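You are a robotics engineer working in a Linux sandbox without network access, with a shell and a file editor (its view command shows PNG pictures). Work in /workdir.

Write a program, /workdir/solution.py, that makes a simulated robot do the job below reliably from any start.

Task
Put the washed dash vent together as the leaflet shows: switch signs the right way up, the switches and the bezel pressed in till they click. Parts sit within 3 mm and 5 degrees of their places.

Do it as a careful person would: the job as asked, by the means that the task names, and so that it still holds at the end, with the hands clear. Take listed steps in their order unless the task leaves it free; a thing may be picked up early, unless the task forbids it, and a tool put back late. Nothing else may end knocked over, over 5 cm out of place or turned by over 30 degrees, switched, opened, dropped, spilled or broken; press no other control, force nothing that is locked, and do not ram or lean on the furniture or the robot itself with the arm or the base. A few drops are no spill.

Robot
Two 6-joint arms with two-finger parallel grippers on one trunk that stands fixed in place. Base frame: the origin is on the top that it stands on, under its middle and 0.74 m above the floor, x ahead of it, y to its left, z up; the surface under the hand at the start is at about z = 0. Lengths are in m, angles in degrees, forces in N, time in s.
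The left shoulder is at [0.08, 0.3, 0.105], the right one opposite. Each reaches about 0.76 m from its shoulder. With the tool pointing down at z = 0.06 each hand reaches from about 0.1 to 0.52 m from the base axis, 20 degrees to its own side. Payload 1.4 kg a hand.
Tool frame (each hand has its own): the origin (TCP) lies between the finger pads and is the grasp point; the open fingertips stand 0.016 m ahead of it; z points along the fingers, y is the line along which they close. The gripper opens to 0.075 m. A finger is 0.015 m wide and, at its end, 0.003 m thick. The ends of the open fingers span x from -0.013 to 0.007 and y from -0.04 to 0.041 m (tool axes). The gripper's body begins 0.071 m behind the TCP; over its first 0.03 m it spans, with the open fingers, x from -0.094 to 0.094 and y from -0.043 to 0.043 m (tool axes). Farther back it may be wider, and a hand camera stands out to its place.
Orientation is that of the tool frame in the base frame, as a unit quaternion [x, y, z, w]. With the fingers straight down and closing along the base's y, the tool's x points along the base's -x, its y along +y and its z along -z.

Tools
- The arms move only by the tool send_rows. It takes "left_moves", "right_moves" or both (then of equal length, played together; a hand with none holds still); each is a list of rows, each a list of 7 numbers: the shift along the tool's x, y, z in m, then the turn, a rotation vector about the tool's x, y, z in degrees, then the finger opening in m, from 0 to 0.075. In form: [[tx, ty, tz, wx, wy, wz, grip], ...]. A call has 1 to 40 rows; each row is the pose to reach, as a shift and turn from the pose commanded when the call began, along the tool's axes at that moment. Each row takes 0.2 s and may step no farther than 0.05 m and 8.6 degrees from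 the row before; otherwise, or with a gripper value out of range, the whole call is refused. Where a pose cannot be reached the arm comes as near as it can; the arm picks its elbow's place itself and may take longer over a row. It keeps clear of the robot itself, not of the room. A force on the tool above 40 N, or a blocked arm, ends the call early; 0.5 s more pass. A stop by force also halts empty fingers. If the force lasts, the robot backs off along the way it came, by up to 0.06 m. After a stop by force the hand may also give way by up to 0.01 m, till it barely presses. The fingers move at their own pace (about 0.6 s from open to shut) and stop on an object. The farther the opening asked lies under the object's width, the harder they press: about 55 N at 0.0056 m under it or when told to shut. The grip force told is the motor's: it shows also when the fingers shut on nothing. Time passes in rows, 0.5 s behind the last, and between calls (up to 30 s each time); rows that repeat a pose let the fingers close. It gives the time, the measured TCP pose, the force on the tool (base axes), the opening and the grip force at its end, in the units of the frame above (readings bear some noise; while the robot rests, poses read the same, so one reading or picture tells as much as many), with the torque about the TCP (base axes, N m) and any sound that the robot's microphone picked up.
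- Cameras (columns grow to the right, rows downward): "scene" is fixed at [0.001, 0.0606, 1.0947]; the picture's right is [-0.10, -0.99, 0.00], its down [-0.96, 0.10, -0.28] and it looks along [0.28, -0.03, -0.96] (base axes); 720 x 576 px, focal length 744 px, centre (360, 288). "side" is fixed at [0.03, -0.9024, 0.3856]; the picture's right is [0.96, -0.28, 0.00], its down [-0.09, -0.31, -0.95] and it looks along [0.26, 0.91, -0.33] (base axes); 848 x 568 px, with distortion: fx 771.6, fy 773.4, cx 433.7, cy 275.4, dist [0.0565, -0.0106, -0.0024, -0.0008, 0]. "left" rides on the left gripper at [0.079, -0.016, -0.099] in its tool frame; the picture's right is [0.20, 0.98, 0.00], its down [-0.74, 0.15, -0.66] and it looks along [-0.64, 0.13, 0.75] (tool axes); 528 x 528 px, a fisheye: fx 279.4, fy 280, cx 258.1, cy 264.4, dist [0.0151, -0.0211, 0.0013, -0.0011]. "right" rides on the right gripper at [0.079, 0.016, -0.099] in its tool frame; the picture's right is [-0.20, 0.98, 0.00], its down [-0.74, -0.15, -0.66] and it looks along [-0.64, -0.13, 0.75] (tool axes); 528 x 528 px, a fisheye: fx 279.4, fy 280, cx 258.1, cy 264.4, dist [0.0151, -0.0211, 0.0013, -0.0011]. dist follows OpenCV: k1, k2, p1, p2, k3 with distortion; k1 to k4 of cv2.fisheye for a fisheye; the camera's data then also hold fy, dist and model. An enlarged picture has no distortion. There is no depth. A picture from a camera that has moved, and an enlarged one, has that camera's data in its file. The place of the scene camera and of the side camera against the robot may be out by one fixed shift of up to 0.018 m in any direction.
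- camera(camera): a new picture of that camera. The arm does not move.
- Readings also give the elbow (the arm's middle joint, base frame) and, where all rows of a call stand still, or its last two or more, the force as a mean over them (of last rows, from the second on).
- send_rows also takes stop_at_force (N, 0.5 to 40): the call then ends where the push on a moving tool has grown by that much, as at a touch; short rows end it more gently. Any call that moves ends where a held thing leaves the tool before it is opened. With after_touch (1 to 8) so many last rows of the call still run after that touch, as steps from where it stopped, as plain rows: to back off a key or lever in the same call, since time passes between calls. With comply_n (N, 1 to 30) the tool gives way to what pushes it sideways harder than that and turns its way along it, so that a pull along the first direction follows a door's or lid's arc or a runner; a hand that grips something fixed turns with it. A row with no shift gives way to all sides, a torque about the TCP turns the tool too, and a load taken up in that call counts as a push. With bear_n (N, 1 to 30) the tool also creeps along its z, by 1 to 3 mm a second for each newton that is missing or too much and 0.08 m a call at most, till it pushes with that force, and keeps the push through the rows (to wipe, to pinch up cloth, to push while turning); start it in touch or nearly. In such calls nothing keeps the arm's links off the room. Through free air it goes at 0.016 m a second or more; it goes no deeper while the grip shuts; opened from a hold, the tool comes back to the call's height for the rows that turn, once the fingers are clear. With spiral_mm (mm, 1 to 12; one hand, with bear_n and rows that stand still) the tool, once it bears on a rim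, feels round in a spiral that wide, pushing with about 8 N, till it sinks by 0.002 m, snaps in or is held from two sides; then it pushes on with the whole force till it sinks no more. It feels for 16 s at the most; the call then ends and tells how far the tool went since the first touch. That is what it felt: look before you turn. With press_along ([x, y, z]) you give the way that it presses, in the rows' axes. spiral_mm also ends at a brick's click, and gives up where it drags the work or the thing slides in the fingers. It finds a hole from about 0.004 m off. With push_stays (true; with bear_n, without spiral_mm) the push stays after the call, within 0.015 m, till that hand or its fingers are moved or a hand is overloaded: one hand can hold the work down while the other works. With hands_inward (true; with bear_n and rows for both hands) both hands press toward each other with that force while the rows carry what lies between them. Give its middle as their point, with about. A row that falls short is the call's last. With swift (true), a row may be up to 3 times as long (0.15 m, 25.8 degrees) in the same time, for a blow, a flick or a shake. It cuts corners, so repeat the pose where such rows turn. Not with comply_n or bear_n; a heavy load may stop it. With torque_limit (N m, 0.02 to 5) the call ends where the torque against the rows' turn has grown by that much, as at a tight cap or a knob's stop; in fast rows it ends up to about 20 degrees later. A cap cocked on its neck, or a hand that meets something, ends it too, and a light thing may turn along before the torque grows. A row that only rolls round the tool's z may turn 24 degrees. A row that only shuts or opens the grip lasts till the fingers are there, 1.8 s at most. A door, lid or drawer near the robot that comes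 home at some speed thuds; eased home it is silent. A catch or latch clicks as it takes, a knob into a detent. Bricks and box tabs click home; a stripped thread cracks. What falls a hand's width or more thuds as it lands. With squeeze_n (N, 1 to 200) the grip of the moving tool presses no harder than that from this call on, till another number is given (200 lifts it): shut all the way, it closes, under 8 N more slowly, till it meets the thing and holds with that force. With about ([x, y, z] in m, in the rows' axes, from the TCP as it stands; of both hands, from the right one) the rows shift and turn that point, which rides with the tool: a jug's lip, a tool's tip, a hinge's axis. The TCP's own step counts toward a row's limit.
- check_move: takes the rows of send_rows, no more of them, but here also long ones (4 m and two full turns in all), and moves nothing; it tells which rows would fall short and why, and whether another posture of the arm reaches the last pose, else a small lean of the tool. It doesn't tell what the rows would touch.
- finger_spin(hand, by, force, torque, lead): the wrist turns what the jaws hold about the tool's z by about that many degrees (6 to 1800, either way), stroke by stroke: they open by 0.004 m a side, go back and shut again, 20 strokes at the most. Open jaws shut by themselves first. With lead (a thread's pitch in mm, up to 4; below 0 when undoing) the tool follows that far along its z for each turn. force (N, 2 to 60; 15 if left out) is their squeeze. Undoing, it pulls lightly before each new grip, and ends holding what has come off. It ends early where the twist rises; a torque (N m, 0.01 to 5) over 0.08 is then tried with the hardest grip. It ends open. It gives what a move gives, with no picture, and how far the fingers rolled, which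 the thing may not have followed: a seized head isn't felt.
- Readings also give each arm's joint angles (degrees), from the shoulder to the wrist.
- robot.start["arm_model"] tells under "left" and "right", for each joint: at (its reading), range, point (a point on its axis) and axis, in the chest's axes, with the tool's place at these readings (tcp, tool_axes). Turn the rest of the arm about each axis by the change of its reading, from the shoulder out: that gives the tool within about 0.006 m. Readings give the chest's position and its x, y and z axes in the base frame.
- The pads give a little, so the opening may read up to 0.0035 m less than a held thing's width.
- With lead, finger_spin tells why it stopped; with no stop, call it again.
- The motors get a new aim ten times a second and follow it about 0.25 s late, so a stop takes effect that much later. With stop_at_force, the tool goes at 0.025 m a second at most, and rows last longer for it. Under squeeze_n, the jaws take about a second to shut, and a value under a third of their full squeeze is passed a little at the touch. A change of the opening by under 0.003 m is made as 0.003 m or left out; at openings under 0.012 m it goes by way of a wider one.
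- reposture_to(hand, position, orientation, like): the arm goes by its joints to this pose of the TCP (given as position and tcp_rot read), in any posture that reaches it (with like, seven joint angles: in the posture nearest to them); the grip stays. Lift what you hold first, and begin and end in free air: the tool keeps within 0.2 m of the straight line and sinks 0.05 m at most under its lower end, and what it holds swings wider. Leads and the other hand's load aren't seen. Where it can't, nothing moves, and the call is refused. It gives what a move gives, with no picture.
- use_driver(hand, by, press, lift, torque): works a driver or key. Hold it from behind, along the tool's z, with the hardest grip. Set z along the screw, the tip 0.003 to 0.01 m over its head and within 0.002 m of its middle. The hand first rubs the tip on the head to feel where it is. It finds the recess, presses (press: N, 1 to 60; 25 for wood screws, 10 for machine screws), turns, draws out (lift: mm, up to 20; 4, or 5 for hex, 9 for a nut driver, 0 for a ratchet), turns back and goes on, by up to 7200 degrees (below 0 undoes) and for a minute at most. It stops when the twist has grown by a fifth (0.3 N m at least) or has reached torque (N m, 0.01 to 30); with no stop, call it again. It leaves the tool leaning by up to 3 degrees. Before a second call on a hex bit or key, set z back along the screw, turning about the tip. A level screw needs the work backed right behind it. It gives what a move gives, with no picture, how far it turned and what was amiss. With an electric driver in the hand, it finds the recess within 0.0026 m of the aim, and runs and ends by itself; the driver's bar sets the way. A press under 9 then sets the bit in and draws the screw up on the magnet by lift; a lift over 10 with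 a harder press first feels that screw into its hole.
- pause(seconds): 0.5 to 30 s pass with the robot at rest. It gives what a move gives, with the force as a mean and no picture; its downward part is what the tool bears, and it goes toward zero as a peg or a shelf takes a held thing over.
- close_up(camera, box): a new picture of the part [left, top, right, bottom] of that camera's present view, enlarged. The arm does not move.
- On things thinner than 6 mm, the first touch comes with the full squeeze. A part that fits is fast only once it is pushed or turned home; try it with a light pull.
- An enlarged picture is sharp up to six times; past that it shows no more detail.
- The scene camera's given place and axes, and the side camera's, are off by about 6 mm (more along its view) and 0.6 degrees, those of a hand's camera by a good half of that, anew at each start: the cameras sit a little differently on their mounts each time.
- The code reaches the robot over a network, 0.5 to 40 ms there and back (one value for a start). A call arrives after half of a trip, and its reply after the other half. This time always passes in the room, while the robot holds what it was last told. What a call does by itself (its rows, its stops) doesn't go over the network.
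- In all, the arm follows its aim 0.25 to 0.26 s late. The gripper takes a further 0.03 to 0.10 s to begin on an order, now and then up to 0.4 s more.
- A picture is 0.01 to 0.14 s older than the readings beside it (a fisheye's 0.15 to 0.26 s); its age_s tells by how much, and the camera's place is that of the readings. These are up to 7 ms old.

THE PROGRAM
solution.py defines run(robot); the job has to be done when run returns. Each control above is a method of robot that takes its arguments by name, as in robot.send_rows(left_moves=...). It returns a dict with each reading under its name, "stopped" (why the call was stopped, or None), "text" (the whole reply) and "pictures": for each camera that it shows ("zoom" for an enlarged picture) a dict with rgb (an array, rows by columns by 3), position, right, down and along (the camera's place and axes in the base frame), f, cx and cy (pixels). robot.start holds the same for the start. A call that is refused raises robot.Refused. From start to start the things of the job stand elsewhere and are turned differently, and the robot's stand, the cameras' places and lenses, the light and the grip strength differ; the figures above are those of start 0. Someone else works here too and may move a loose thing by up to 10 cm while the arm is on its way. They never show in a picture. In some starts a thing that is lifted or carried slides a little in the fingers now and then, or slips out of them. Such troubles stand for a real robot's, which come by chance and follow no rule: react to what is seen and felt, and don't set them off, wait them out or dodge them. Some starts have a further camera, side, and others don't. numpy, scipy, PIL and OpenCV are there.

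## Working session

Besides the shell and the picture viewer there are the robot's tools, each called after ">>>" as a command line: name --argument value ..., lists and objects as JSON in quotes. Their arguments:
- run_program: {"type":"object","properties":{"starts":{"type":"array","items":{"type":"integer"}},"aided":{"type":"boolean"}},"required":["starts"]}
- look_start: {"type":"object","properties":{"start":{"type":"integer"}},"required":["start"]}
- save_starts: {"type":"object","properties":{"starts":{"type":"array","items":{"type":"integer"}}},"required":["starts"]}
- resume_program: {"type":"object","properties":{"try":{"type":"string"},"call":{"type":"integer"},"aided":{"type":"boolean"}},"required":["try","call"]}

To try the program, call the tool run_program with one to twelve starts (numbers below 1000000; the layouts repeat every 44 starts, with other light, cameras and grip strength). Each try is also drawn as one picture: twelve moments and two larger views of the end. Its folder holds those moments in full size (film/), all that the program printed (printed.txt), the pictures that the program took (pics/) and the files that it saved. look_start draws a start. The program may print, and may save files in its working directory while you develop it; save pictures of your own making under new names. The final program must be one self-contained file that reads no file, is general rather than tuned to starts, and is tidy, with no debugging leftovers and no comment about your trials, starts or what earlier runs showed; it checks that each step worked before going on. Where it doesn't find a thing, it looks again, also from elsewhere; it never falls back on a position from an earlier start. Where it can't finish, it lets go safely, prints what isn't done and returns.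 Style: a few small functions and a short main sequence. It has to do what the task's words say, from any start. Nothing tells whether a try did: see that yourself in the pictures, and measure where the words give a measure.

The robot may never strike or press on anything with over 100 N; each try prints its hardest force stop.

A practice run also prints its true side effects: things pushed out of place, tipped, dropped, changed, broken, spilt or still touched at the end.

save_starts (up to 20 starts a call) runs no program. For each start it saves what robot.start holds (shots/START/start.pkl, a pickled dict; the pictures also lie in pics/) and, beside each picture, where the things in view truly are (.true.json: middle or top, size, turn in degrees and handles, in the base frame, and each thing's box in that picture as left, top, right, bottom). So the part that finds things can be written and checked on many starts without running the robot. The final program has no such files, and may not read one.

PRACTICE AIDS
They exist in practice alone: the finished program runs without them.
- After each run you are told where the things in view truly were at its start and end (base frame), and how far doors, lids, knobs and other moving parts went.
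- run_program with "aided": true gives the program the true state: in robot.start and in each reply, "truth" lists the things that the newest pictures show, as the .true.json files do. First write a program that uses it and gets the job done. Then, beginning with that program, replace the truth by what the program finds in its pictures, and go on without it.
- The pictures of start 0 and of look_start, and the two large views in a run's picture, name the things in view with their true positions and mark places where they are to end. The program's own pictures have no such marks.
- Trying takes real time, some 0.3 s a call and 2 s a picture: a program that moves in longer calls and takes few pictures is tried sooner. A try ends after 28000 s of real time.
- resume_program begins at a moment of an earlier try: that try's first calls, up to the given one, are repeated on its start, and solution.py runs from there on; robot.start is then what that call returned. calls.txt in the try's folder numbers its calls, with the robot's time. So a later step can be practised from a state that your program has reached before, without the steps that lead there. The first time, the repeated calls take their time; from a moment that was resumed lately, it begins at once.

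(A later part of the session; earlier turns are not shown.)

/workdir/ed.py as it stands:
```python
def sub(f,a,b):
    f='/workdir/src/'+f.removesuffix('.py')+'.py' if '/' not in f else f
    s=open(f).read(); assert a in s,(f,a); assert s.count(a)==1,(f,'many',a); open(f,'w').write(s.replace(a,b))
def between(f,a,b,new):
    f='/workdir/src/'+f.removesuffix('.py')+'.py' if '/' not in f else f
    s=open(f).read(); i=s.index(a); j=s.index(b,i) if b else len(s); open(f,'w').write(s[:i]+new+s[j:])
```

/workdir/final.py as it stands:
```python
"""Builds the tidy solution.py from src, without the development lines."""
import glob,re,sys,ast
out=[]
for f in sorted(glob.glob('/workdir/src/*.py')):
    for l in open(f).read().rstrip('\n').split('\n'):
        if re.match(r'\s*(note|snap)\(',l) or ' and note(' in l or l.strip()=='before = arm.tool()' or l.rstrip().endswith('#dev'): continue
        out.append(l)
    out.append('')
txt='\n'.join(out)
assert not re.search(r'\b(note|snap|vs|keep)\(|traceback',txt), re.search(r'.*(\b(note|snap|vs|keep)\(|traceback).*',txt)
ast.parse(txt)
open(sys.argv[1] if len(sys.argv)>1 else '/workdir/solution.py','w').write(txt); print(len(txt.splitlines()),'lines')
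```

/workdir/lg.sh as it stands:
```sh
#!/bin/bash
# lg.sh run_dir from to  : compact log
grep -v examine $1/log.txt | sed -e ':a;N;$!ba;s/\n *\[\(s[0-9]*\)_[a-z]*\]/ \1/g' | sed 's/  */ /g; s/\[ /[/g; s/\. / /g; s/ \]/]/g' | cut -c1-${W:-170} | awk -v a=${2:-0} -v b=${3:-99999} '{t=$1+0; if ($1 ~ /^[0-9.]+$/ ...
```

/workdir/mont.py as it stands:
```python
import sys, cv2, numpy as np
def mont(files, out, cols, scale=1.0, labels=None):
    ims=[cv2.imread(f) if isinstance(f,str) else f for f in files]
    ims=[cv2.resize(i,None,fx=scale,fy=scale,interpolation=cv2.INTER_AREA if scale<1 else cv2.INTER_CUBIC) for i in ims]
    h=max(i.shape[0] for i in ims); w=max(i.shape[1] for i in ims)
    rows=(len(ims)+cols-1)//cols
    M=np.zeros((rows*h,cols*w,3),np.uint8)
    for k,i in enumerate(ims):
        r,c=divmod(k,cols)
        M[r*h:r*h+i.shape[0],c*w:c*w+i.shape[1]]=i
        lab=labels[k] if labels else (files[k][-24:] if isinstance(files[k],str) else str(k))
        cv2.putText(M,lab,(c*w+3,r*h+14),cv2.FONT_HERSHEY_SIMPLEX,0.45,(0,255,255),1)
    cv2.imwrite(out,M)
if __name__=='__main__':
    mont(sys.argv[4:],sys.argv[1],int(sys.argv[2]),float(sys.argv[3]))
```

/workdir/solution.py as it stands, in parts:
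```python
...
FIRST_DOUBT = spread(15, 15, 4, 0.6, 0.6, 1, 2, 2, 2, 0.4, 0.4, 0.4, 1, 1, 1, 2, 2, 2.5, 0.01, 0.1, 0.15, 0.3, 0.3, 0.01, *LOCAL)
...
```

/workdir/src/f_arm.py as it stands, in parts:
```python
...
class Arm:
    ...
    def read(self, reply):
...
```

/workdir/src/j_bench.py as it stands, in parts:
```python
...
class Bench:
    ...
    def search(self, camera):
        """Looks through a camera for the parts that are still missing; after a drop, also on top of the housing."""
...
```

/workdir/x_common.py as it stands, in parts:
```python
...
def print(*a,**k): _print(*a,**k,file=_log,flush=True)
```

```bash
cd /workdir && W=165 ./lg.sh runs/061_start87 1085 1260 | head -70; echo ------; W=165 ./lg.sh runs/061_start87 1470 1560 | head -45
```

```text
1091.2 locate left 0.94 0.92 248 [-0.5 0.2 -0.2 -0 -0.1 0]
1091.2 sight any 0.69 0.63 first 0.66 0.59
1091.2 sight thumbwheel 0.66 0.59 173 [-1.3 -2.2 0.8 -0 0.5 0.2] TRUE [-21 388 15.] err [-0.3 -0.2 0.7] tilt 11/0 yaw -10 s126
1093.4 reach [-1 1 2 0.2 0.1 -0.2] lag [1.5 0.6 0.7 -0.1 1.1 -0.3] short [0.5 -0.4 -0.3 0.9 0.5 0.4]
1094.3 reach [0.2 1.1 1.3 -0 0.4 -0] lag [1.3 -1.3 -0.7 0.7 0.9 1] short [0.2 -0.3 0.1 -0.3 0.1 0.3]
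1094.3 sight thumbwheel 0.52 0.46 179 [0.2 -0.8 0.9 -0.1 -0.2 -0.3] TRUE [-21 388 15.] err [-0.1 -1 0.8] tilt 11/0 yaw -10 s127
1095.9 reach [-1.9 0.3 3.2 -0 0.1 -0.1] lag [0.7 -0.1 1.1 -0 -0 -0.2] short [0.2 -1.1 0.1 1 0.1 0.3]
1096.8 reach [-0 1.2 3.4 -0.2 0.7 -0] lag [0.7 -2 0.4 0.8 0 0.7] short [0.4 -1 0.2 -0.2 -0.1 0.2]
1097.8 reach [-1.1 1 0.7 -0 0 -0.1] lag [0.8 -2.2 0.6 -0.2 -0.2 0.5] short [0.3 -0.2 0.2 0.1 -0.1 0.2]
1098.7 closed 8.2 of 9.0
1101.5 hold wider 0.61 0.53 79 first 0.57 0.50
1101.5 hold 0.57 0.50 81 [-1.2 -0.4 -0.3 -0.4 -0.4 -0] op 8.2 TRUE [-21 390 63.] err [-0.3 -1.1 0.5] tilt 11/0 yaw -9 s128
1101.5 seat thumbwheel left [0 -131 83.] tool z [3.4 -0.1 -9.4]
1106.2 locate left 0.79 0.76 500 [0.3 -0 -0.3 0 0 0.1]
1106.2 register 0.85 500 [-0 -0.2 0.1 -0 0 -0]
1106.2 hold 0.90 0.87 81 [0.7 -0.1 -1.2 -0 -0 0.5] op 8.2 TRUE [1 -130 107.] err [-1.2 -0.6 1.2] tilt 30/1 yaw -90 s129
1106.2 aim off [-0.2 0.4 25.2 0.9 0.6 -0.6]
1107.7 reach [2.8 3.5 4.8 -0.5 0.3 0.1] lag [0.3 -0.7 -0.9 0.3 0.5 1] short [0.3 0.3 -1.9 1.3 0 -0]
1108.7 reach [2.6 2.8 3.4 -0.4 0.4 0] lag [0.6 0.8 -2.3 1.7 0.3 0] short [0.1 0.1 -1.3 0.7 0.3 0]
1109.6 reach [-0.4 0.8 -0.1 -0 0 -0.1] lag [0.5 0.4 -2.1 1.4 0.4 0.1] short [0.3 0.1 0.1 -0.3 0 0.1]
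1115.9 register 0.90 444 [0.2 0.3 0.3 -0.1 0.1 0]
1115.9 hold 0.90 0.84 81 [0 -0 0 0 -0 0.] op 8.2 TRUE [1 -129 89.] err [-1.7 -0.3 1.2] tilt 31/0 yaw -89 s130
1115.9 aim off [-0.7 1.7 7.2 0.3 0.1 0.2]
1117.9 register 0.90 435 [0.2 0.1 0 -0 0.1 0]
1117.9 hold wider 0.94 0.89 47 first 0.76 0.63
1117.9 hold 0.94 0.89 47 [-1.5 0.3 -1.2 -11.3 -1.5 -10.2] op 8.2 TRUE [2 -131 74.] err [0.1 0.9 3.3] tilt 31/42 yaw -89 s131
1117.9 aim off [2.1 0.9 -5.7 7.1 -1.4 13.5]
1120.8 register 0.92 343 [0.3 0.4 0.3 -0.1 0.1 -0]
1120.8 hold wider 0.89 0.76 39 first 0.73 0.68
1120.8 hold 0.89 0.76 39 [-0.1 0.4 -7.1 5.4 2.3 1.6] op 8.8 TRUE [0 -131 70.] err [-1.5 2.2 9.2] tilt 30/13 yaw -94 s132
1120.8 aim off [-1.5 2.2 17.2 -5.5 2.6 0.9]
1122.2 reach [6.5 1.6 10.1 -1 1.3 -1.9] lag [1.1 -0.5 -3.1 2.9 1.8 -3.6] short [0.1 -1.4 -2.1 1.9 0.8 -4.6]
1123.3 reach [6.2 1.4 9.9 -1.3 1.5 -1.9] lag [0.5 -2.9 -3.5 2.9 2.6 -7] short [0.3 -1.9 -1.3 0.7 0.8 -4.8]
1124.3 reach [5.9 1.5 9.4 -1.3 1.5 -1.9] lag [0.8 -4 -3.5 2.8 3 -7] short [0.3 -1.8 -1.3 0.6 0.8 -4.8]
1130.6 register 0.90 369 [0 -0.1 0.5 0 0.1 -0.2]
1130.6 hold wider 0.90 0.75 52 first 0.84 0.68
1130.6 hold 0.84 0.68 38 [-0.1 -0 -0.2 0.3 0.1 0.2] op 8.5 TRUE [0 -131 72.] err [-1.9 1.6 9.6] tilt 31/1 yaw -95 s133
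1130.6 aim off [-1.9 1.6 -1.4 0.3 1.6 2]
1132.0 register 0.90 369 [0.6 0.3 0.4 -0.1 0.1 0]
1132.0 hold wider 0.94 0.82 46 first 0.79 0.61
1132.0 hold 0.94 0.82 46 [1.6 -0.7 0.3 1.2 2.5 1.9] op 8.8 TRUE [0 -131 73.] err [-3.6 1.1 8.1] tilt 32/42 yaw -95 s134
1132.0 aim off [-3.6 1.1 -1.9 -0.8 2.9 -0.9]
1150.3 CALL 6169 ['bear_n', 'spiral_mm', 'press_along'] None | left joints allow a turn about the tool's z of: [170.0, -70.0] / the left tool went since the first to
1151.2 CALL 6170 ['stop_at_force'] stopped in row 1 (left hand): the force on the tool changed by as much as was asked; the commanded pose now lies on the row's line
1151.2 short stopped in row 1 (left hand): the force on the tool changed by as much as was asked; the commanded pose now lies on the row's line, as far along as the 
1151.2 register 0.91 337 [-1.3 -0.5 -0.8 0.1 -0.2 -0.1]
1151.2 hold wider 0.88 0.75 46 first 0.93 0.74
1151.2 hold 0.93 0.74 41 [-0.2 0.1 -0.1 -0.5 0 0.2] op 8.5 TRUE [1 -131 70.] err [-3.9 0.9 8.6] tilt 35/2 yaw -94 s135
1151.2 aim off [-2.9 0.9 -4.4 -1.9 -1.7 -1.7]
1153.4 register 0.89 369 [0.4 0.2 0.2 -0 0.1 -0]
1153.4 hold wider 0.87 0.66 48 first 0.89 0.67
1153.4 hold 0.89 0.67 42 [-0 0 0.1 -0.2 0 0.3] op 8.8 TRUE [1 -131 70.] err [-3.9 0.9 8.7] tilt 35/1 yaw -94 s136
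1153.4 aim off [-2.9 0.9 16.7 -1 -1 -1.2]
1154.8 reach [6.6 1.6 10.7 -1.3 1.9 1.1] lag [-0.4 -2 -1.6 1.6 1.4 2] short [0.6 -3 -0.6 0.6 2 1.1]
1156.0 reach [1.4 -0.3 -1.6 -0 0.9 1.2] lag [0.5 -2.4 -0.5 -0.4 3 4] short [-0.3 -0.4 1.1 -1.9 1.6 2]
1157.0 reach [-2.4 -0.7 -3 0.6 -0 0.7] lag [0.2 -1.7 1.7 -1.4 3 4.4] short [0.6 0.5 0.7 -0.4 0.8 2.3]
1163.3 register 0.91 413 [0.6 -0.4 -0.2 0.1 0.1 0.2]
1163.3 hold wider 0.54 0.49 114 first 0.80 0.75
1163.3 hold 0.80 0.75 40 [-0 0.2 0.1 -0.1 0 0.2] op 8.2 TRUE [4 -134 82.] err [-4.3 1.5 8.7] tilt 34/0 yaw -97 s137
1163.3 aim off [-0.3 -1.5 7.7 0 0 -0.6]
1165.4 register 0.92 420 [0.1 0.2 0.4 -0 0 -0]
1165.4 hold wider 0.48 0.40 111 first 0.68 0.60
1165.4 hold 0.68 0.60 41 [0 -0 0 -0.3 0 0] op 8.2 TRUE [4 -134 82.] err [-4.7 1.8 8.8] tilt 35/1 yaw -97 s138
1165.4 aim off [-0.7 -1.2 7.8 -0.8 -0.6 -0.3]
1182.4 CALL 6182 ['bear_n', 'spiral_mm', 'press_along'] None | left joints allow a turn about the tool's z of: [190.0, -60.0] / the left tool went since the first to
1183.3 CALL 6183 ['stop_at_force'] stopped in row 1 (left hand): the force on the tool changed by as much as was asked; the commanded pose now lies on the row's line
1183.3 short stopped in row 1 (left hand): the force on the tool changed by as much as was asked; the commanded pose now lies on the row's line, as far along as the 
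1183.3 register 0.90 402 [-0.5 -0 -0.3 0 -0.1 -0]
1183.3 hold wider 0.45 0.41 107 first 0.81 0.73
1183.3 hold 0.81 0.73 41 [-0 -0 -0 -0.1 0.1 0.1] op 8.2 TRUE [4 -134 83.] err [-4.3 1.6 7.3] tilt 39/4 yaw -96 s139
------
1488.5 locate left 0.92 0.90 172 [-0.2 -1.9 0.2 0.2 -0.1 -0]
1488.5 guises 0.80 | 0.80 0.33 0.70 0.36
1488.5 sight demister switch 0.81 0.79 461 [-0.7 1.9 -0.2 0.4 0.2 0.7] TRUE [129 -403 14.] err [0.4 -0 -0.1] tilt 0/0 yaw -150 s177
1490.6 reach [1.9 4.8 1.8 -0.5 0.4 0.4] lag [1 0.4 1.2 -1.5 0 2.1] short [0.6 -0.6 0.2 -0.5 -1 1.1]
1491.6 reach [1.5 3.1 3.7 -0.2 0.1 0.2] lag [1.2 -1.6 0.7 -0.3 -0.9 2.5] short [0.4 -0.6 -0.1 0.9 0.1 0.5]
1492.5 reach [1.6 3.8 3.7 -0.3 0 -0] lag [1.2 -2.1 -0.2 1.9 -0.2 1.9] short [0.6 -0.5 -0.1 0.8 -0.3 0.1]
1492.5 guises 0.80 | 0.80 0.30 0.71 0.29
1492.5 sight demister switch 0.81 0.79 436 [-0.3 0.1 -0.6 -0.4 -0.2 -0.4] TRUE [129 -403 14.] err [0.1 -0 -0.5] tilt 0/0 yaw -150 s178
1494.4 reach [-1.5 4.1 -0.3 -0.4 -0 0.4] lag [1.2 -0.6 1.7 -1.7 -1.3 0.5] short [0.5 -0.2 0.7 -0.7 -0.3 1.5]
1495.3 reach [4.7 4.2 3.7 -0.3 0.3 0.5] lag [1.3 -0.8 0.3 0 -0.7 2.3] short [0.5 -0.2 -1.4 1.7 -0.2 1.3]
1496.5 reach [0.8 3.2 1 -0.5 0.1 0] lag [1.1 -0.7 -0.8 0.7 -1.1 2.2] short [0.2 -0.2 0.2 -0.3 -0.8 0]
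1497.4 closed 25.2 of 26.0
1500.1 guises 0.72 | 0.72 0.33 0.58 0.31
1500.1 hold 0.73 0.71 303 [-0.2 0 0 0.1 -1.1 -0.2] op 25.2 TRUE [136 -398 60.] err [0.2 -1.4 -0.3] tilt 1/0 yaw -149 s179
1500.1 seat demister switch left [0 0 96.] tool z [6.3 0 -7.8]
1503.6 locate left 0.80 0.80 500 [0.7 -0.3 0.1 0 0.1 0.2]
1503.6 register 0.92 500 [-0.3 -0.1 -0 -0 -0 -0]
1503.6 hold wider 0.67 0.59 160 first 0.47 0.40
1503.6 guises 0.63 | 0.63 0.51 0.63 0.51
1503.6 hold 0.67 0.59 160 [1.7 -0.3 1.9 0.5 13.5 -0.4] op 25.2 TRUE [2 -4 112.] err [-0.6 -0.5 -2.3] tilt 1/13 yaw -90 s180
1503.6 aim off [4.6 -4.4 27.3 -0.3 13.5 -0.6]
1505.8 reach [1.3 4.2 3.9 -0.6 0.2 0.1] lag [4.9 -0.2 -0.3 1 2.2 4.2] short [4 0.9 -1.3 2 1.1 3.2]
1506.7 reach [4.1 3.9 4.9 -1 0.6 1.1] lag [4.9 0.4 -2.3 2.6 3 5] short [2.7 -0.6 -1.3 1.6 0.8 2.8]
1507.7 reach [-2.3 1.3 1 -0.3 0 -0.1] lag [4.5 -0.7 -1.8 2.8 2.6 4.2] short [2.3 0.3 0.4 0.6 0.4 2]
1514.0 register 0.85 419 [-0.3 0.5 0.2 -0.1 -0 -0]
1514.0 hold wider 0.70 0.57 162 first 0.59 0.46
1514.0 guises 0.53 | 0.53 0.44 0.53 0.45
1514.0 hold 0.59 0.46 158 [0.1 0 -0 -0.2 0.1 0.2] op 25.2 TRUE [-1 1 91.] err [0.1 -0.4 -2.6] tilt 12/0 yaw -90 s181
1514.0 aim off [-0.8 0.6 6.4 0.4 0.1 0.1]
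1516.0 register 0.86 336 [0.9 -0.3 0.1 0.1 0.2 0.1]
1516.0 hold wider 0.68 0.65 112 first 0.69 0.65
1516.0 guises 0.67 | 0.67 0.55 0.67 0.55
1516.0 hold 0.69 0.65 127 [-0.1 -0 -0.1 0.2 -0.1 -0.1] op 25.2 TRUE [1 0 81.] err [-0.4 -0.3 -2.9] tilt 13/0 yaw -90 s182
1516.0 aim off [0.5 -0.2 -3.9 -0.3 -0.3 0]
1518.1 register 0.85 283 [-1.3 -0.3 -0.4 0.1 -0.2 -0.3]
1518.1 hold wider 0.79 0.58 120 first 0.67 0.61
1518.1 guises 0.64 | 0.64 0.43 0.64 0.43
1518.1 hold 0.67 0.61 124 [0 0 -0 0 -0.1 -0.1] op 25.2 TRUE [0 0 80.] err [0.6 -0.7 -2.1] tilt 13/1 yaw -90 s183
1518.1 aim off [0.3 -0.6 10.9 -0.4 -1.2 -0.4]
1519.9 reach [0.8 1.4 0.8 -0.4 -0.1 0.7] lag [-0.9 0.6 -1.1 0.7 -1.5 -0.2] short [0.1 -0.3 -0.1 -0.3 -0.6 0.8]
1523.0 register 0.85 499 [0.5 0.6 0.2 -0.1 0.1 0.1]
1523.0 hold wider 0.65 0.45 303 first 0.53 0.40
1523.0 guises 0.47 | 0.47 0.44 0.47 0.44
1523.0 hold 0.53 0.40 159 [0 -0 0 -0 -0.1 0.1] op 25.2 TRUE [1 1 92.] err [-0.3 0.1 -2.3] tilt 12/0 yaw -90 s184
1523.0 aim off [0.6 1 7.7 0.4 -0.1 -0.2]
```

```bash
cd /workdir && sed -n '/^def check_hold/,/^def check_across/p' src/k_seeing.py | cut -c1-200 && cat > t70.py <<'EOF'
import glob,re,numpy as np
for d in sorted(glob.glob('runs/05[28]_*')+glob.glob('runs/061_*')):
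    L=open(d+'/log.txt').read().splitlines(); w=None; kind=''; prev=None
    for l in L:
        m=re.search(r'sight (\w+)',l)
        if m and m[1]!='any': kind=m[1]
        m=re.search(r'hold wider ([\d.]+) ([\d.-]+) (\d+) first ([\d.]+) ([\d.-]+)',l)
        if m: w=tuple(map(float,m.groups())); continue
        m=re.search(r'^\s*([\d.]+)\s+hold ([\d.]+) ([\d.-]+) (\d+) \[(.*?)\].*err \[(.*?)\] tilt (\d+)/(\d+)',l)
        if m:
            e=np.linalg.norm(np.array(m[6].split(),float))
            if w and (float(m[2]),float(m[3]),float(m[4]))[2]==w[2] and abs(float(m[2])-w[3])>0.075:
                print(d[5:],m[1],kind[:6],'wide %.2f %.2f n%d first %.2f %.2f'%w,'chg',re.sub(r'\s+',' ',m[5]),'| err %.1f (prev %.1f) tilt %s/%s'%(e,prev or 0,m[7],m[8]))
            w=None; prev=e
EOF
python3 t70.py | cut -c1-170
```

```text
def check_hold(arm, picture=None, hiding=(), widely=True):
    """Finds how a part lies in the fingers: as it did, unless it has plainly slid."""
    kind, back, play = arm.load.kind, inv(arm.mount), arm.play
    in_tool, pinched = inv(arm.hold["pose"]), shift(z=-PINCH) @ inv(arm.hold["pose"])
    picture = picture or arm.look(around(place(arm.tool() @ in_tool, kind.shape.corners), 12))
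    scale = picture.focal[0] / norm((back @ in_tool)[:3, 3])
    doubt = told_in(pinched, spread(play, 0.4, play, 1.2, 1.7 * play, 0.8))
    fit = search_edges(picture, kind.shape, [back @ in_tool], play * scale, doubt, hiding, 3 if play > 1 else 1, 2)
    if fit.score < 0.7 and widely:
        guesses = [back @ shift(z=PINCH) @ turn(y=slid) @ turn(x=lean) @ pinched for slid in range(-42, 43, 6) for lean in (0, 11, -11)]
        slid = search_edges(picture, kind.shape, guesses, 18 * scale, told_in(pinched, spread(6, 0.7, 6, 4, 5, 1.5)), hiding, tries=10)
        note("  hold wider %.2f %.2f" % (slid.support, slid.least), slid.count, "first %.2f %.2f" % (fit.support, fit.least))
        fit = slid if slid.score > max(fit.score + 0.15, 0.62) and slid.support > fit.support + 0.08 else fit
    fit = right_way_round(picture, kind, fit, hiding)
    found = kind.twin(arm.mount @ fit.frame, in_tool)
    note("  hold %.2f %.2f" % (fit.support, fit.least), fit.count, gap(np.eye(4), shift(z=-PINCH) @ found @ inv(pinched)), "op %.1f" % arm.opening, vs(arm.load, arm.eye() @ fit.frame))
    snap("hold", picture, [(kind.shape, fit.frame)], hiding, mount=arm.mount, taken=inv(in_tool), eye=arm.eye(), kind=kind.name)
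    if fit.score > 0.45:
        arm.hold["pose"], arm.play = inv(found), 0.4 if fit.score > 0.65 else play
        if norm(gap(in_tool, found)[3:]) > 25:
            raise Setback(f"the {kind.name} doesn't lie in the fingers as it should")


def check_across(bench, arm):
052_start101 525.8 slider wide 0.75 0.69 n258 first 0.51 0.48 chg -1.7 0.3 0.1 8.4 0.2 0.3 | err 1.7 (prev 0.4) tilt 83/81
052_start107 418.9 slider wide 0.64 0.63 n270 first 0.50 0.40 chg  1.7 0.2 -0.9 8.5 1.4 -1.2 | err 0.7 (prev 0.5) tilt 83/81
052_start111 490.7 slider wide 0.79 0.76 n246 first 0.63 0.35 chg  0.5 0.2 -0. 4.5 0.7 -2.  | err 5.9 (prev 6.8) tilt 83/84
052_start118 333.5 slider wide 0.68 0.65 n262 first 0.55 0.46 chg -0.1 0.3 -0.8 9.2 0.4 -1.  | err 0.4 (prev 0.4) tilt 83/81
052_start89 417.3 slider wide 0.72 0.67 n260 first 0.52 0.36 chg -0.1 0.3 -0.1 8.8 0.2 -1.  | err 1.0 (prev 0.3) tilt 82/81
052_start89 513.9 slider wide 0.74 0.62 n176 first 0.53 0.39 chg -0.8 0.8 -1.7 10.6 -0.3 -0.8 | err 1.9 (prev 1.3) tilt 33/30
052_start90 425.5 slider wide 0.69 0.65 n277 first 0.52 0.42 chg -0.4 0.2 0.5 8.7 -1.4 -1.5 | err 0.7 (prev 0.8) tilt 83/81
052_start91 555.6 slider wide 0.72 0.68 n260 first 0.49 0.39 chg -1.8 0.5 -0.8 8.9 -1.5 0.2 | err 1.6 (prev 2.5) tilt 83/81
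052_start92 525.0 slider wide 0.78 0.75 n244 first 0.65 0.49 chg -0.8 0.3 -0.1 5.1 0.3 -1.  | err 1.3 (prev 1.0) tilt 83/84
052_start93 437.4 slider wide 0.69 0.59 n187 first 0.47 0.35 chg -1.3 -1.5 -0.5 -5.6 0.2 0.9 | err 2.6 (prev 0.5) tilt 83/84
052_start93 536.9 slider wide 0.69 0.65 n238 first 0.43 0.39 chg  -2.8 -0.1 3.7 -10.4 -3.3 -0.8 | err 1.2 (prev 0.4) tilt 83/79
052_start95 479.6 slider wide 0.77 0.75 n235 first 0.58 0.55 chg  0.8 -0.5 0. -9.5 -11.1 0.2 | err 1.0 (prev 2.0) tilt 60/57
058_start37 434.6 slider wide 0.78 0.67 n173 first 0.59 0.39 chg -4.8 0.6 -0. -1.2 -0.8 -0.  | err 1.8 (prev 0.5) tilt 92/91
058_start38 479.7 slider wide 0.77 0.75 n254 first 0.60 0.46 chg  0.8 0.4 -0.9 9.5 -0.5 -0.1 | err 2.5 (prev 5.7) tilt 83/80
058_start38 1062.3 thumbw wide 0.94 0.76 n42 first 0.84 0.51 chg -3.8 0. -7.5 6.1 4.6 3.7 | err 8.7 (prev 1.8) tilt 9/36
058_start39 348.4 short wide 0.89 0.56 n143 first 0.50 0.34 chg  8.7 0.2 8.4 -3.4 -1.8 0.4 | err 1.5 (prev 1.7) tilt 2/2
058_start42 401.1 slider wide 0.72 0.69 n274 first 0.50 0.42 chg  1.8 0.7 0.1 7.9 -1.7 -0.3 | err 1.0 (prev 0.6) tilt 83/82
058_start42 506.8 slider wide 0.74 0.73 n275 first 0.52 0.49 chg  0.2 -1. -1.5 -11.4 -0.9 -2.1 | err 1.7 (prev 2.7) tilt 90/85
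058_start43 330.0 slider wide 0.78 0.73 n255 first 0.62 0.47 chg  0.2 0. -0.2 6.8 0.3 -1.3 | err 1.2 (prev 1.0) tilt 83/83
058_start43 693.3 thumbw wide 0.79 0.71 n62 first 0.68 0.43 chg  1.3 -0.4 -3.4 -0. 4.7 -1.4 | err 4.1 (prev 0.7) tilt 41/5
058_start43 1183.5 bezel wide 0.77 0.74 n500 first 0.48 0.41 chg -0. -0.1 2. -0.1 3. -0.3 | err 0.8 (prev 1.0) tilt 3/3
061_start100 342.4 slider wide 0.77 0.76 n258 first 0.61 0.60 chg -0.8 0.2 -0. 6.7 0.1 0.5 | err 1.0 (prev 0.5) tilt 83/83
061_start102 319.2 slider wide 0.73 0.69 n251 first 0.58 0.50 chg -0.6 0.8 -0.8 8.6 1.3 -1.1 | err 2.6 (prev 1.0) tilt 83/81
061_start102 1051.6 lock wide 0.91 0.85 n70 first 0.51 0.46 chg  1.6 0.1 1.7 -0.7 10.4 0.2 | err 1.9 (prev 1.5) tilt 1/9
061_start103 316.9 slider wide 0.74 0.71 n272 first 0.62 0.46 chg  0.4 0.1 -0.9 -8.3 1.2 1.3 | err 1.5 (prev 1.5) tilt 48/47
061_start103 427.0 slider wide 0.79 0.76 n220 first 0.61 0.47 chg -1.1 0.5 5.6 -6.8 2.6 -0.9 | err 1.9 (prev 1.0) tilt 82/82
061_start106 518.3 slider wide 0.77 0.71 n268 first 0.64 0.53 chg  0.4 -0.6 2.1 -11.3 -2.1 2.9 | err 0.6 (prev 3.3) tilt 60/58
061_start106 650.8 slider wide 0.66 0.63 n158 first 0.52 0.44 chg -2. -0.4 2.1 -5.3 -0.6 1.7 | err 1.9 (prev 1.6) tilt 51/51
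061_start82 467.4 slider wide 0.70 0.66 n282 first 0.54 0.45 chg  0.2 -0.8 1.1 -2.6 0.4 2.2 | err 1.3 (prev 0.6) tilt 82/82
061_start84 959.7 thumbw wide 0.84 0.82 n106 first 0.34 0.30 chg  1.5 1.1 -1.1 15.9 -3.4 -0.3 | err 3.5 (prev 0.4) tilt 14/4
061_start87 503.0 slider wide 0.75 0.74 n254 first 0.57 0.41 chg  0.5 0.3 0. 7.7 0.3 -0.1 | err 1.1 (prev 0.9) tilt 83/82
061_start87 1117.9 thumbw wide 0.94 0.89 n47 first 0.76 0.63 chg  -1.5 0.3 -1.2 -11.3 -1.5 -10.2 | err 3.4 (prev 2.1) tilt 31/42
061_start87 1120.8 thumbw wide 0.89 0.76 n39 first 0.73 0.68 chg -0.1 0.4 -7.1 5.4 2.3 1.6 | err 9.6 (prev 3.4) tilt 30/13
061_start87 1132.0 thumbw wide 0.94 0.82 n46 first 0.79 0.61 chg  1.6 -0.7 0.3 1.2 2.5 1.9 | err 8.9 (prev 9.9) tilt 32/42
061_start87 1188.4 thumbw wide 0.86 0.76 n80 first 0.77 0.63 chg  2.6 -1.4 3.5 6.1 0.9 3.1 | err 6.6 (prev 8.6) tilt 53/22
061_start87 1248.7 thumbw wide 0.92 0.87 n75 first 0.83 0.57 chg -1.8 0.2 3.4 -1.1 -0.3 1.8 | err 3.2 (prev 7.0) tilt 5/30
061_start87 1503.6 demist wide 0.67 0.59 n160 first 0.47 0.40 chg  1.7 -0.3 1.9 0.5 13.5 -0.4 | err 2.4 (prev 1.4) tilt 1/13
061_start99 415.6 slider wide 0.69 0.68 n256 first 0.49 0.34 chg  0.4 0.3 -0.5 7.6 -0.2 -1.2 | err 1.8 (prev 1.1) tilt 82/82
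```

```bash
cd /workdir && cat > t71.py <<'EOF'
import glob,re
for d in sorted(glob.glob('runs/061_*')):
    L=[l for l in open(d+'/log.txt').read().splitlines()]
    for i,l in enumerate(L):
        if 'SETBACK' in l and 'not where' in l:
            s=[x for x in L[max(0,i-6):i] if re.search(r'sight (?!any)',x)]
            tag=[x.strip() for x in L[max(0,i-3):i] if '[s' in x and '_sight' in x]
            if s: print(d[5:],re.sub(r'\s+',' ',s[-1]).replace('. ',' ')[:160],tag[-1:] )
EOF
python3 t71.py; W=210 ./lg.sh runs/061_start158 1080 1165 | grep -v reach | head -24; cat sn.py
```

```text
061_start100  754.2 sight thumbwheel 0.00 0.00 0 [-0 0 0 0 -0 0.] TRUE [ 70 -103 15.] err [ 0 -0 -0.1] tilt 0/0 yaw 0 ['[s122_sight]']
061_start102  738.7 sight thumbwheel 0.19 0.08 178 [ 1.5 9 -2.1 20.4 -78.9 -127.8] TRUE [-126 -4 15.] err [ 53.5 -73.1 -2.2] tilt 157/63 yaw 60 ['[s112_sight]']
061_start106  449.9 sight slider vane 0.08 0.07 314 [-8.3 2.3 -0 0 -7.5 -0.9] TRUE [186 241 4.] err [20.9 55.3 1.6] tilt 83/82 yaw 97 ['[s049_sight]']
061_start158  395.1 sight slider vane 0.97 -0.00 12 [ 1.8 -1.6 -0.1 -0 -0.1 -0.2] TRUE [-224 118 4.] err [-3 4.5 0.3] tilt 83/82 yaw 50 ['[s058_sight]']
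061_start158  440.0 sight slider vane 0.99 0.00 13 [-3.5 3.5 -0.2 0 -2.1 -0.4] TRUE [-224 118 4.] err [-3.1 4.4 0.1] tilt 83/81 yaw 50 ['[s060_sight]']
061_start158 1093.3 sight hazard switch 0.22 0.21 421 [-1.2 0.6 1.9 1.1 -1.2 -1.1] TRUE [ 327 -184 14.] err [-2.4 -0.7 1.9] tilt 0/1 yaw -2 ['[s163_sight]']
061_start158 1126.2 sight hazard switch 0.17 0.05 439 [-10 17 -15 -62.7 50.1 -70.5] TRUE [ 327 -184 14.] err [-8.2 3.5 -4.4] tilt 0/74 yaw -2 ['[s164_sight]']
061_start81  340.5 sight slider vane 0.21 0.17 330 [ 7.6 -16.1 14.7 -7.2 -120.5 -126.7] TRUE [ 81 373 4.] err [-28.5 -3.8 5.7] tilt 83/0 yaw -151 ['[s048_sight]']
061_start84  537.6 sight slider vane 0.27 0.22 335 [ 3.9 -16.9 21.9 -42 -101.4 -97.3] TRUE [-92 169 4.] err [-22.3 0.1 14.2] tilt 83/3 yaw -150 ['[s067_sight]']
061_start87  991.5 sight thumbwheel 0.23 0.11 95 [-14.5 -10 -0.1 -0.5 -0.2 2.3] TRUE [ 0 131 62.] err [ 109.6 -179.5 -47.1] tilt 34/0 yaw -90 ['[s120_sight]']
061_start99  830.1 sight thumbwheel 0.05 0.03 177 [ 3.5 12.6 0.2 0 -0.1 -6.8] TRUE [ 228 -248 9.] err [ 91.7 -18.9 6.2] tilt 110/0 yaw -23 ['[s117_sight]']
1084.8 locate right 0.87 0.83 500 [-0.3 -0.2 -0.4 0 -0.1 0.1]
1084.8 register 0.91 500 [-0.1 -0.2 0.2 0 0 -0]
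1084.8 inspect thumbwheel seat 0.89 0.82 83 [0.2 -0 0.1 -0.8 -0.1 -0.5] TRUE [0 -131 62.] err [0 0 0.] tilt 11/0 yaw -91 s161
1084.8 done thumbwheel [0 -131.] real 1877
1084.8 state 8410
1087.7 locate right 0.00 0.00 0 [0 0 -0 -0 0 0.]
1087.7 guises 0.80 | 0.79 0.24 0.58 0.24
1087.7 guises 0.79 | 0.79 0.24 0.57 0.24
1087.7 sight any 0.80 0.79 first 0.80 0.79
1087.7 sight hazard switch 0.80 0.79 435 [-0.9 -1.4 -0.7 1.6 -0.1 -0] TRUE [327 -184 14.] err [-0.9 -1.6 -0.3] tilt 0/0 yaw -2 s162
1087.7 pick hazard switch right [326.1 -185.6 27.6] width 26.0 tool z [1.9 6.4 -7.5] (12, 0)
1093.3 locate wider 0.62 0.74
1093.3 locate right 0.74 0.68 500 [-16.6 17.9 28.9 -1.6 -0 3]
1093.3 guises 0.21 | 0.22 0.16 0.22 0.16
1093.3 guises 0.22 | 0.22 0.08 0.22 0.08
1093.3 sight any 0.23 0.21 first 0.22 0.21
1093.3 sight hazard switch 0.22 0.21 421 [-1.2 0.6 1.9 1.1 -1.2 -1.1] TRUE [327 -184 14.] err [-2.4 -0.7 1.9] tilt 0/1 yaw -2 s163
1093.3 SETBACK Setback('the hazard switch is not where it was') [('advance', 1923), ('pick', 1710), ('come_to', 1695), ('sight', 1550)]
1113.5 survey [('beze', 164, 14, 17, 0.84), ('haza', 327, -184, 28, 0.48), ('demi', 124, -403, 28, 0.87), ('lock', 165, -223, 30, 1.55)]
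1126.2 locate right 0.00 0.00 0 [0 -0 0 0 0 0.]
1126.2 guises 0.07 | 0.07 0.05 0.07 0.04
1126.2 guises 0.11 | 0.12 0.06 0.09 0.08
1126.2 sight any 0.17 0.05 first 0.09 0.05
1126.2 sight hazard switch 0.17 0.05 439 [-10 17 -15 -62.7 50.1 -70.5] TRUE [327 -184 14.] err [-8.2 3.5 -4.4] tilt 0/74 yaw -2 s164
import sys,glob
from mont import mont
d=sys.argv[1]; fs=[glob.glob('%s/s%03d_*.jpg'%(d,int(k)))[0] for k in sys.argv[2:]]
mont(fs,'v/a.png',min(4,len(fs)),0.85 if len(fs)>3 else 1,[f.split('/')[-1] for f in fs])
```

```bash
cd /workdir && sed -n '/    def locate/,/    def register/p' src/j_bench.py | cut -c1-220 && cat > t72.py <<'EOF'
import glob,re
n=0
for d in sorted(glob.glob('runs/05[0-28]_*')+glob.glob('runs/061_*')):
    try: L=[l for l in open(d+'/log.txt').read().splitlines()]
    except: continue
    n+=1
    for i,l in enumerate(L):
        if 'locate wider' in l:
            a,b=map(float,l.split()[-2:])
            nxt=[x for x in L[i+1:i+4] if 'locate' in x or 'SETBACK' in x]
            tag=[x.strip() for x in L[i:i+4] if '_locate' in x or '_wid' in x]
            if b>max(a+.1,.7) or a<0.58: print(d[5:],re.sub(r'\s+',' ',l),'|',re.sub(r'\s+',' ',nxt[0])[:90] if nxt else '',tag)
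print(n)
EOF
python3 t72.py; grep -h "locate wider" runs/061_*/log.txt | wc -l;  W=150 ./lg.sh runs/061_start158 1126 1200 | grep -E "locate|survey|sight h|SETB" | head -12
```

```text
    def locate(self, arm):
        """Corrects an arm's errors from where its camera sees the housing and the racks."""
        picture, expected, hiding = arm.look(), inv(arm.eye()), self.hiding(arm)
        doubt = 4 * arm.doubt_at(np.eye(4)) + spread(1, 1, 1, 0.05, 0.05, 0.05)
        fit = search_edges(picture, FIXTURES, [expected], 12, doubt, hiding, 2, 2)
        if fit.support < 0.72 and len(picture.edges_of(FIXTURES, expected, hiding)[0]) > 300:
            wider = search_widely(picture, FIXTURES, expected, arm.eye_slopes() @ FIRST_DOUBT @ arm.eye_slopes().T, hiding)
            note("  locate wider %.2f %.2f" % (fit.support, wider.support))
            if wider.support > max(fit.support + 0.1, 0.7):
                fit, arm.doubt = wider, arm.doubt + FIRST_DOUBT / 4
            elif fit.support < 0.58:
                raise Setback(f"the {arm.side} camera doesn't make out the housing and the racks")
        before = arm.tool()
        if fit.support > 0.62 and fit.least > 0.4 and fit.count > 60:
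            arm.learn(fit)
        note("  locate", arm.side, "%.2f %.2f" % (fit.support, fit.least), fit.count, gap(before, arm.tool()))

    def register(self, arm, picture):
052_start101  7.9 locate wider 0.68 0.84 |  7.9 locate left 0.84 0.80 500 [-1.8 3.8 -0.1 -2.3 -0.2 0.9] []
052_start107  8.0 locate wider 0.34 0.80 |  8.0 locate left 0.80 0.77 500 [-3.3 10.6 -0.2 -1.6 -0.2 4.7] []
052_start111  8.2 locate wider 0.70 0.89 |  8.2 locate left 0.89 0.87 500 [ 6.5 17.2 -4.3 0.6 -0.3 -0. ] []
052_start111  25.7 locate wider 0.35 0.83 |  25.7 locate right 0.83 0.82 500 [-21.4 7.6 2.7 0.9 -3.5 -2.1] []
052_start111  461.1 locate wider 0.68 0.84 |  461.1 locate left 0.84 0.81 124 [ 6.4 -1.2 4.5 0.7 -2.7 -1.3] []
052_start111  538.8 locate wider 0.59 0.82 |  538.8 locate left 0.82 0.77 500 [ 0.2 -7.1 8.7 -0.6 -0.8 0.3] []
052_start114  7.8 locate wider 0.43 0.81 |  7.8 locate left 0.81 0.78 500 [23.9 19.7 -5. 1.2 2.7 -0.8] []
052_start114 1080.8 locate wider 0.70 0.82 | 1080.8 locate right 0.82 0.60 60 [ 0. 0. -0. -0. 0. -0.] []
052_start114 1242.9 locate wider 0.60 0.74 | 1242.9 locate right 0.74 0.72 500 [ 4. -14.4 -0.2 -1.1 -0.7 -1. ] []
052_start89  7.8 locate wider 0.41 0.88 |  7.8 locate left 0.88 0.86 500 [-9.5 -0.3 1.4 -2.6 -0.6 2.9] []
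052_start90  8.4 locate wider 0.57 0.85 |  8.4 locate left 0.85 0.84 500 [-18.4 -6.6 7.3 -0. 1.1 2.8] []
052_start90  25.7 locate wider 0.39 0.91 |  25.7 locate right 0.91 0.89 500 [ 6.2 -29.1 -8.5 1.4 -1.7 -1.5] []
052_start91  8.2 locate wider 0.33 0.77 |  8.2 locate left 0.77 0.74 500 [ -1.4 -29.2 -15. -2.1 -6.3 -1.3] []
052_start91  27.3 locate wider 0.38 0.83 |  27.3 locate right 0.83 0.81 500 [ 14.2 7.6 -14.4 0. -3.6 3.1] []
052_start92  8.0 locate wider 0.46 0.83 |  8.0 locate left 0.83 0.78 500 [-7.9 -8. -4.5 -1.2 -3.4 -2. ] []
052_start92  25.4 locate wider 0.50 0.89 |  25.4 locate right 0.89 0.88 500 [-4.3 -0.6 -8.5 4.3 -3.6 -0.5] []
052_start92 1001.3 locate wider 0.51 0.65 | 1001.3 SETBACK Setback("the right camera doesn't make out the housing and the racks") [('p []
052_start93  7.8 locate wider 0.58 0.80 |  7.8 locate left 0.80 0.77 500 [ 2.5 14.3 -4. -2.6 -1.1 -1. ] []
052_start93  25.1 locate wider 0.68 0.90 |  25.1 locate right 0.90 0.88 500 [-16.2 2.3 0.7 2.3 -1.2 -0.2] []
052_start94  8.6 locate wider 0.32 0.52 |  8.6 SETBACK Setback("the left camera doesn't make out the housing and the racks") [('over []
052_start94  17.3 locate wider 0.28 0.86 |  17.3 locate left 0.86 0.83 500 [-10.5 40.1 15.9 -5.1 5.8 1.1] []
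052_start94  38.7 locate wider 0.45 0.84 |  38.7 locate right 0.84 0.81 500 [-4.3 10.7 -2.9 0.2 -1.9 2.9] []
052_start94  501.1 locate wider 0.69 0.80 |  501.1 locate left 0.80 0.79 492 [-0.5 3.2 -8.8 3.4 1.3 0.4] []
052_start95  8.0 locate wider 0.37 0.82 |  8.0 locate left 0.82 0.78 500 [-2.2 -0.1 -1.8 -1.3 -1.6 -5. ] []
052_start95  26.4 locate wider 0.35 0.90 |  26.4 locate right 0.90 0.87 500 [-1.6 2.1 -5.5 1.2 -0.9 6.4] []
052_start95 1277.5 locate wider 0.71 0.81 | 1277.5 locate left 0.71 0.70 500 [-0.7 -0.6 -0.4 0.1 -0.2 0.2] []
058_start34  8.0 locate wider 0.34 0.88 |  8.0 locate left 0.88 0.87 500 [-17.5 0.7 -3. -2.6 -5.4 3.6] []
058_start34  24.5 locate wider 0.51 0.84 |  24.5 locate right 0.84 0.83 500 [-10.3 -2.3 3.7 0.2 1. 0.7] []
058_start36  23.7 locate wider 0.27 0.87 |  23.7 locate right 0.87 0.83 500 [ 1.8 15.9 -1.3 2. 0.6 -7.5] []
058_start36  659.9 locate wider 0.59 0.79 |  659.9 locate right 0.79 0.73 500 [ 2.4 -3.7 -7. 1.5 -1. 0.3] []
058_start37  8.3 locate wider 0.56 0.86 |  8.3 locate left 0.86 0.85 500 [-9.9 1.5 5.8 -2.5 2.8 -1.6] []
058_start38  7.6 locate wider 0.43 0.83 |  7.6 locate left 0.83 0.79 500 [-5.3 11. 0.4 0.6 -0.3 3.5] []
058_start40  7.6 locate wider 0.39 0.84 |  7.6 locate left 0.84 0.81 500 [-4.8 1.5 1.7 1.6 0.2 -3.2] []
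058_start42  7.6 locate wider 0.43 0.80 |  7.6 locate left 0.80 0.76 500 [10.4 -4.7 -2.8 0.9 0.7 2.9] []
061_start100  7.6 locate wider 0.43 0.88 |  7.6 locate left 0.88 0.86 500 [ 11. -12.7 -0.4 1. 2.8 0.7] []
061_start100  24.4 locate wider 0.37 0.89 |  24.4 locate right 0.89 0.85 500 [27.2 -2.4 -1.6 -1. 5.1 -1.9] []
061_start103  7.8 locate wider 0.57 0.83 |  7.8 locate left 0.83 0.81 500 [ 9.5 -1.2 -4.9 0.9 -0.2 -1. ] []
061_start103  24.8 locate wider 0.40 0.90 |  24.8 locate right 0.90 0.89 500 [-4.4 0. -1.6 0.2 0.2 -4.6] []
061_start104  24.0 locate wider 0.34 0.83 |  24.0 locate right 0.83 0.80 500 [12.9 3.3 -7.1 2. 0.9 -2.7] []
061_start158  7.6 locate wider 0.57 0.87 |  7.6 locate left 0.87 0.86 500 [ 7.8 11.3 0.7 0.9 2.9 -1.1] []
061_start158  440.0 locate wider 0.60 0.74 |  440.0 locate left 0.74 0.64 278 [ 42.5 -12.8 21.6 -0.2 -3.4 2.1] []
061_start158  463.9 locate wider 0.39 0.91 |  463.9 locate left 0.91 0.90 500 [-34.8 32. 1.9 1.9 1.9 -1.7] []
061_start158  671.8 locate wider 0.64 0.88 |  671.8 locate left 0.88 0.86 500 [ -2.5 -10.4 3.9 2.1 -0.2 0.4] []
061_start158  686.3 locate wider 0.53 0.90 |  686.3 locate left 0.90 0.87 500 [ 1.9 9. -5.4 -0.6 -0.5 -0.1] []
061_start158  738.6 locate wider 0.54 0.89 |  738.6 locate left 0.89 0.82 500 [ 0.8 11.3 6.9 -1.3 0.4 0.1] []
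061_start158 1093.3 locate wider 0.62 0.74 | 1093.3 locate right 0.74 0.68 500 [-16.6 17.9 28.9 -1.6 -0. 3. ] []
061_start158 1162.4 locate wider 0.34 0.81 | 1162.4 locate right 0.81 0.77 500 [ 12.8 -27.5 -7. 0.3 -1.1 -1.7] []
061_start81  8.0 locate wider 0.45 0.84 |  8.0 locate left 0.84 0.82 500 [13.3 12.6 -2.4 -2.5 2.3 -1. ] []
061_start81  693.0 locate wider 0.28 0.87 |  693.0 locate right 0.87 0.84 500 [ 5.1 15.5 -4.4 0.5 -1.4 -4.8] []
061_start81  699.6 locate wider 0.29 0.90 |  699.6 locate right 0.90 0.89 500 [-14.6 -5.8 2.5 0.2 1.1 4.4] []
061_start81  728.3 locate wider 0.69 0.93 |  728.3 locate right 0.93 0.91 500 [ 6.9 2.2 -0.6 -0.8 0.3 0.3] []
061_start82  7.6 locate wider 0.39 0.80 |  7.6 locate left 0.80 0.76 500 [ 6. 8.6 -3.7 0.4 -0.4 3.3] []
061_start84  7.8 locate wider 0.38 0.83 |  7.8 locate left 0.83 0.81 500 [-13.8 0.4 5.4 1.5 0.2 -3.3] []
061_start84  25.0 locate wider 0.46 0.92 |  25.0 locate right 0.92 0.90 500 [ 1.8 -15.3 -4. 0.6 -1. -1.4] []
061_start87  906.1 locate wider 0.56 0.57 |  906.1 SETBACK Setback("the left camera doesn't make out the housing and the racks") [('pi []
061_start98  7.6 locate wider 0.45 0.85 |  7.6 locate left 0.85 0.82 500 [11.4 6.6 -8.2 -2.3 -0.6 2.3] []
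061_start98  24.4 locate wider 0.41 0.86 |  24.4 locate right 0.86 0.84 500 [-5.7 13.8 -2.5 2.9 -0. 3. ] []
061_start99  7.6 locate wider 0.42 0.81 |  7.6 locate left 0.81 0.78 500 [-2.1 13.6 -3. -1.8 -1.1 2.9] []
34
29
1126.2 locate right 0.00 0.00 0 [0 -0 0 0 0 0.]
1126.2 sight hazard switch 0.17 0.05 439 [-10 17 -15 -62.7 50.1 -70.5] TRUE [327 -184 14.] err [-8.2 3.5 -4.4] tilt 0/74 yaw -2 s164
1126.2 SETBACK Setback('the hazard switch is not where it was') [('persist', 1986), ('install', 1953), ('advance', 1916), ('sight', 1550)]
1136.8 survey [('beze', 164, 14, 17, 0.83), ('demi', 124, -403, 28, 0.87), ('lock', 165, -223, 30, 1.56)]
1149.5 locate left 0.83 0.80 500 [-0.3 0.2 -0.2 0.1 -0.1 -0.3]
1149.5 survey [('beze', 164, 14, 17, 0.83), ('demi', 124, -403, 28, 0.87), ('lock', 165, -223, 30, 1.56)]
1162.4 locate wider 0.34 0.81
1162.4 locate right 0.81 0.77 500 [12.8 -27.5 -7 0.3 -1.1 -1.7]
1162.4 survey [('beze', 164, 14, 17, 0.83), ('demi', 124, -403, 28, 0.87), ('lock', 165, -223, 30, 1.56), ('haza', 330, -186, 28, 0.78)]
1171.1 locate right 0.96 0.78 104 [-2.7 -3.3 -2.1 0 -0.5 -0.3]
1171.1 sight hazard switch 0.80 0.78 435 [-3.3 0.4 -1 0.6 1.1 -0.6] TRUE [327 -184 14.] err [0.2 -1.3 -0.7] tilt 0/0 yaw -2 s165
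1180.4 locate right 0.90 0.88 291 [1.3 0.5 -2.6 0.2 0.2 -0.1]
```

```bash
cd /workdir && cat > p18.py <<'EOF'
from ed import *
sub('j_bench','''            if wider.support > max(fit.support + 0.1, 0.7):
                fit, arm.doubt = wider, arm.doubt + FIRST_DOUBT / 4
            elif fit.support < 0.58:''','''            lost = fit.support < 0.58
            if wider.support > max(fit.support + 0.1, 0.7 if lost else 0.77):
                fit, arm.doubt = wider, arm.doubt + FIRST_DOUBT / 4
            elif lost:''')
sub('k_seeing','''        fit = slid if slid.score > max(fit.score + 0.15, 0.62) and slid.support > fit.support + 0.08 else fit''',
'''        if slid.count > 70 and slid.score > max(fit.score + 0.15, 0.62) and slid.support > fit.support + 0.08:
            fit = slid''')
EOF
python3 p18.py && python3 final.py && python3 -c "import solution" && diff bak/final_060.py solution.py; awk 'length>140' solution.py | wc -l; cp solution.py bak/final_062.py; rm -rf bak/src_062; cp -r src bak/src_062
```

```text
1973 lines
129c129
<         return np.round((points - self.low) * 4).astype(np.int32)
---
>         return np.round(np.clip(points - self.low, 0, 1000) * 4).astype(np.int32)
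402a403
> BLUE = (-1.1, -0.7, -0.9), (0.1, -0.12, -0.25)
406c407
< SLIDER = vane_kind("slider vane", SLIDER_VANE, ((-1.1, -0.7, -0.9), (0.1, -0.12, -0.25)), 83, [(x, 275, 29) for x in (44, 108)], 83.6, 25, 7.5,
---
> SLIDER = vane_kind("slider vane", SLIDER_VANE, BLUE, 83, [(x, 275, 29) for x in (44, 108)], 83.6, 25, 7.5,
1433c1434,1435
<             if wider.support > max(fit.support + 0.1, 0.7):
---
>             lost = fit.support < 0.58
>             if wider.support > max(fit.support + 0.1, 0.7 if lost else 0.77):
1435c1437
<             elif fit.support < 0.58:
---
>             elif lost:
1508c1510,1511
<         return not (HOUSING.solids[0].pierced(place(part.frame, part.shape.points)) or any(part.holds(other.middle()) for other in self.seated))
---
>         in_housing = HOUSING.solids[0].pierced(place(part.frame, part.shape.points))
>         return not in_housing and not any(part.holds(other.middle()) for other in self.seated)
1553c1556,1557
<         fit = slid if slid.score > max(fit.score + 0.15, 0.62) and slid.support > fit.support + 0.08 else fit
---
>         if slid.count > 70 and slid.score > max(fit.score + 0.15, 0.62) and slid.support > fit.support + 0.08:
>             fit = slid
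0
```

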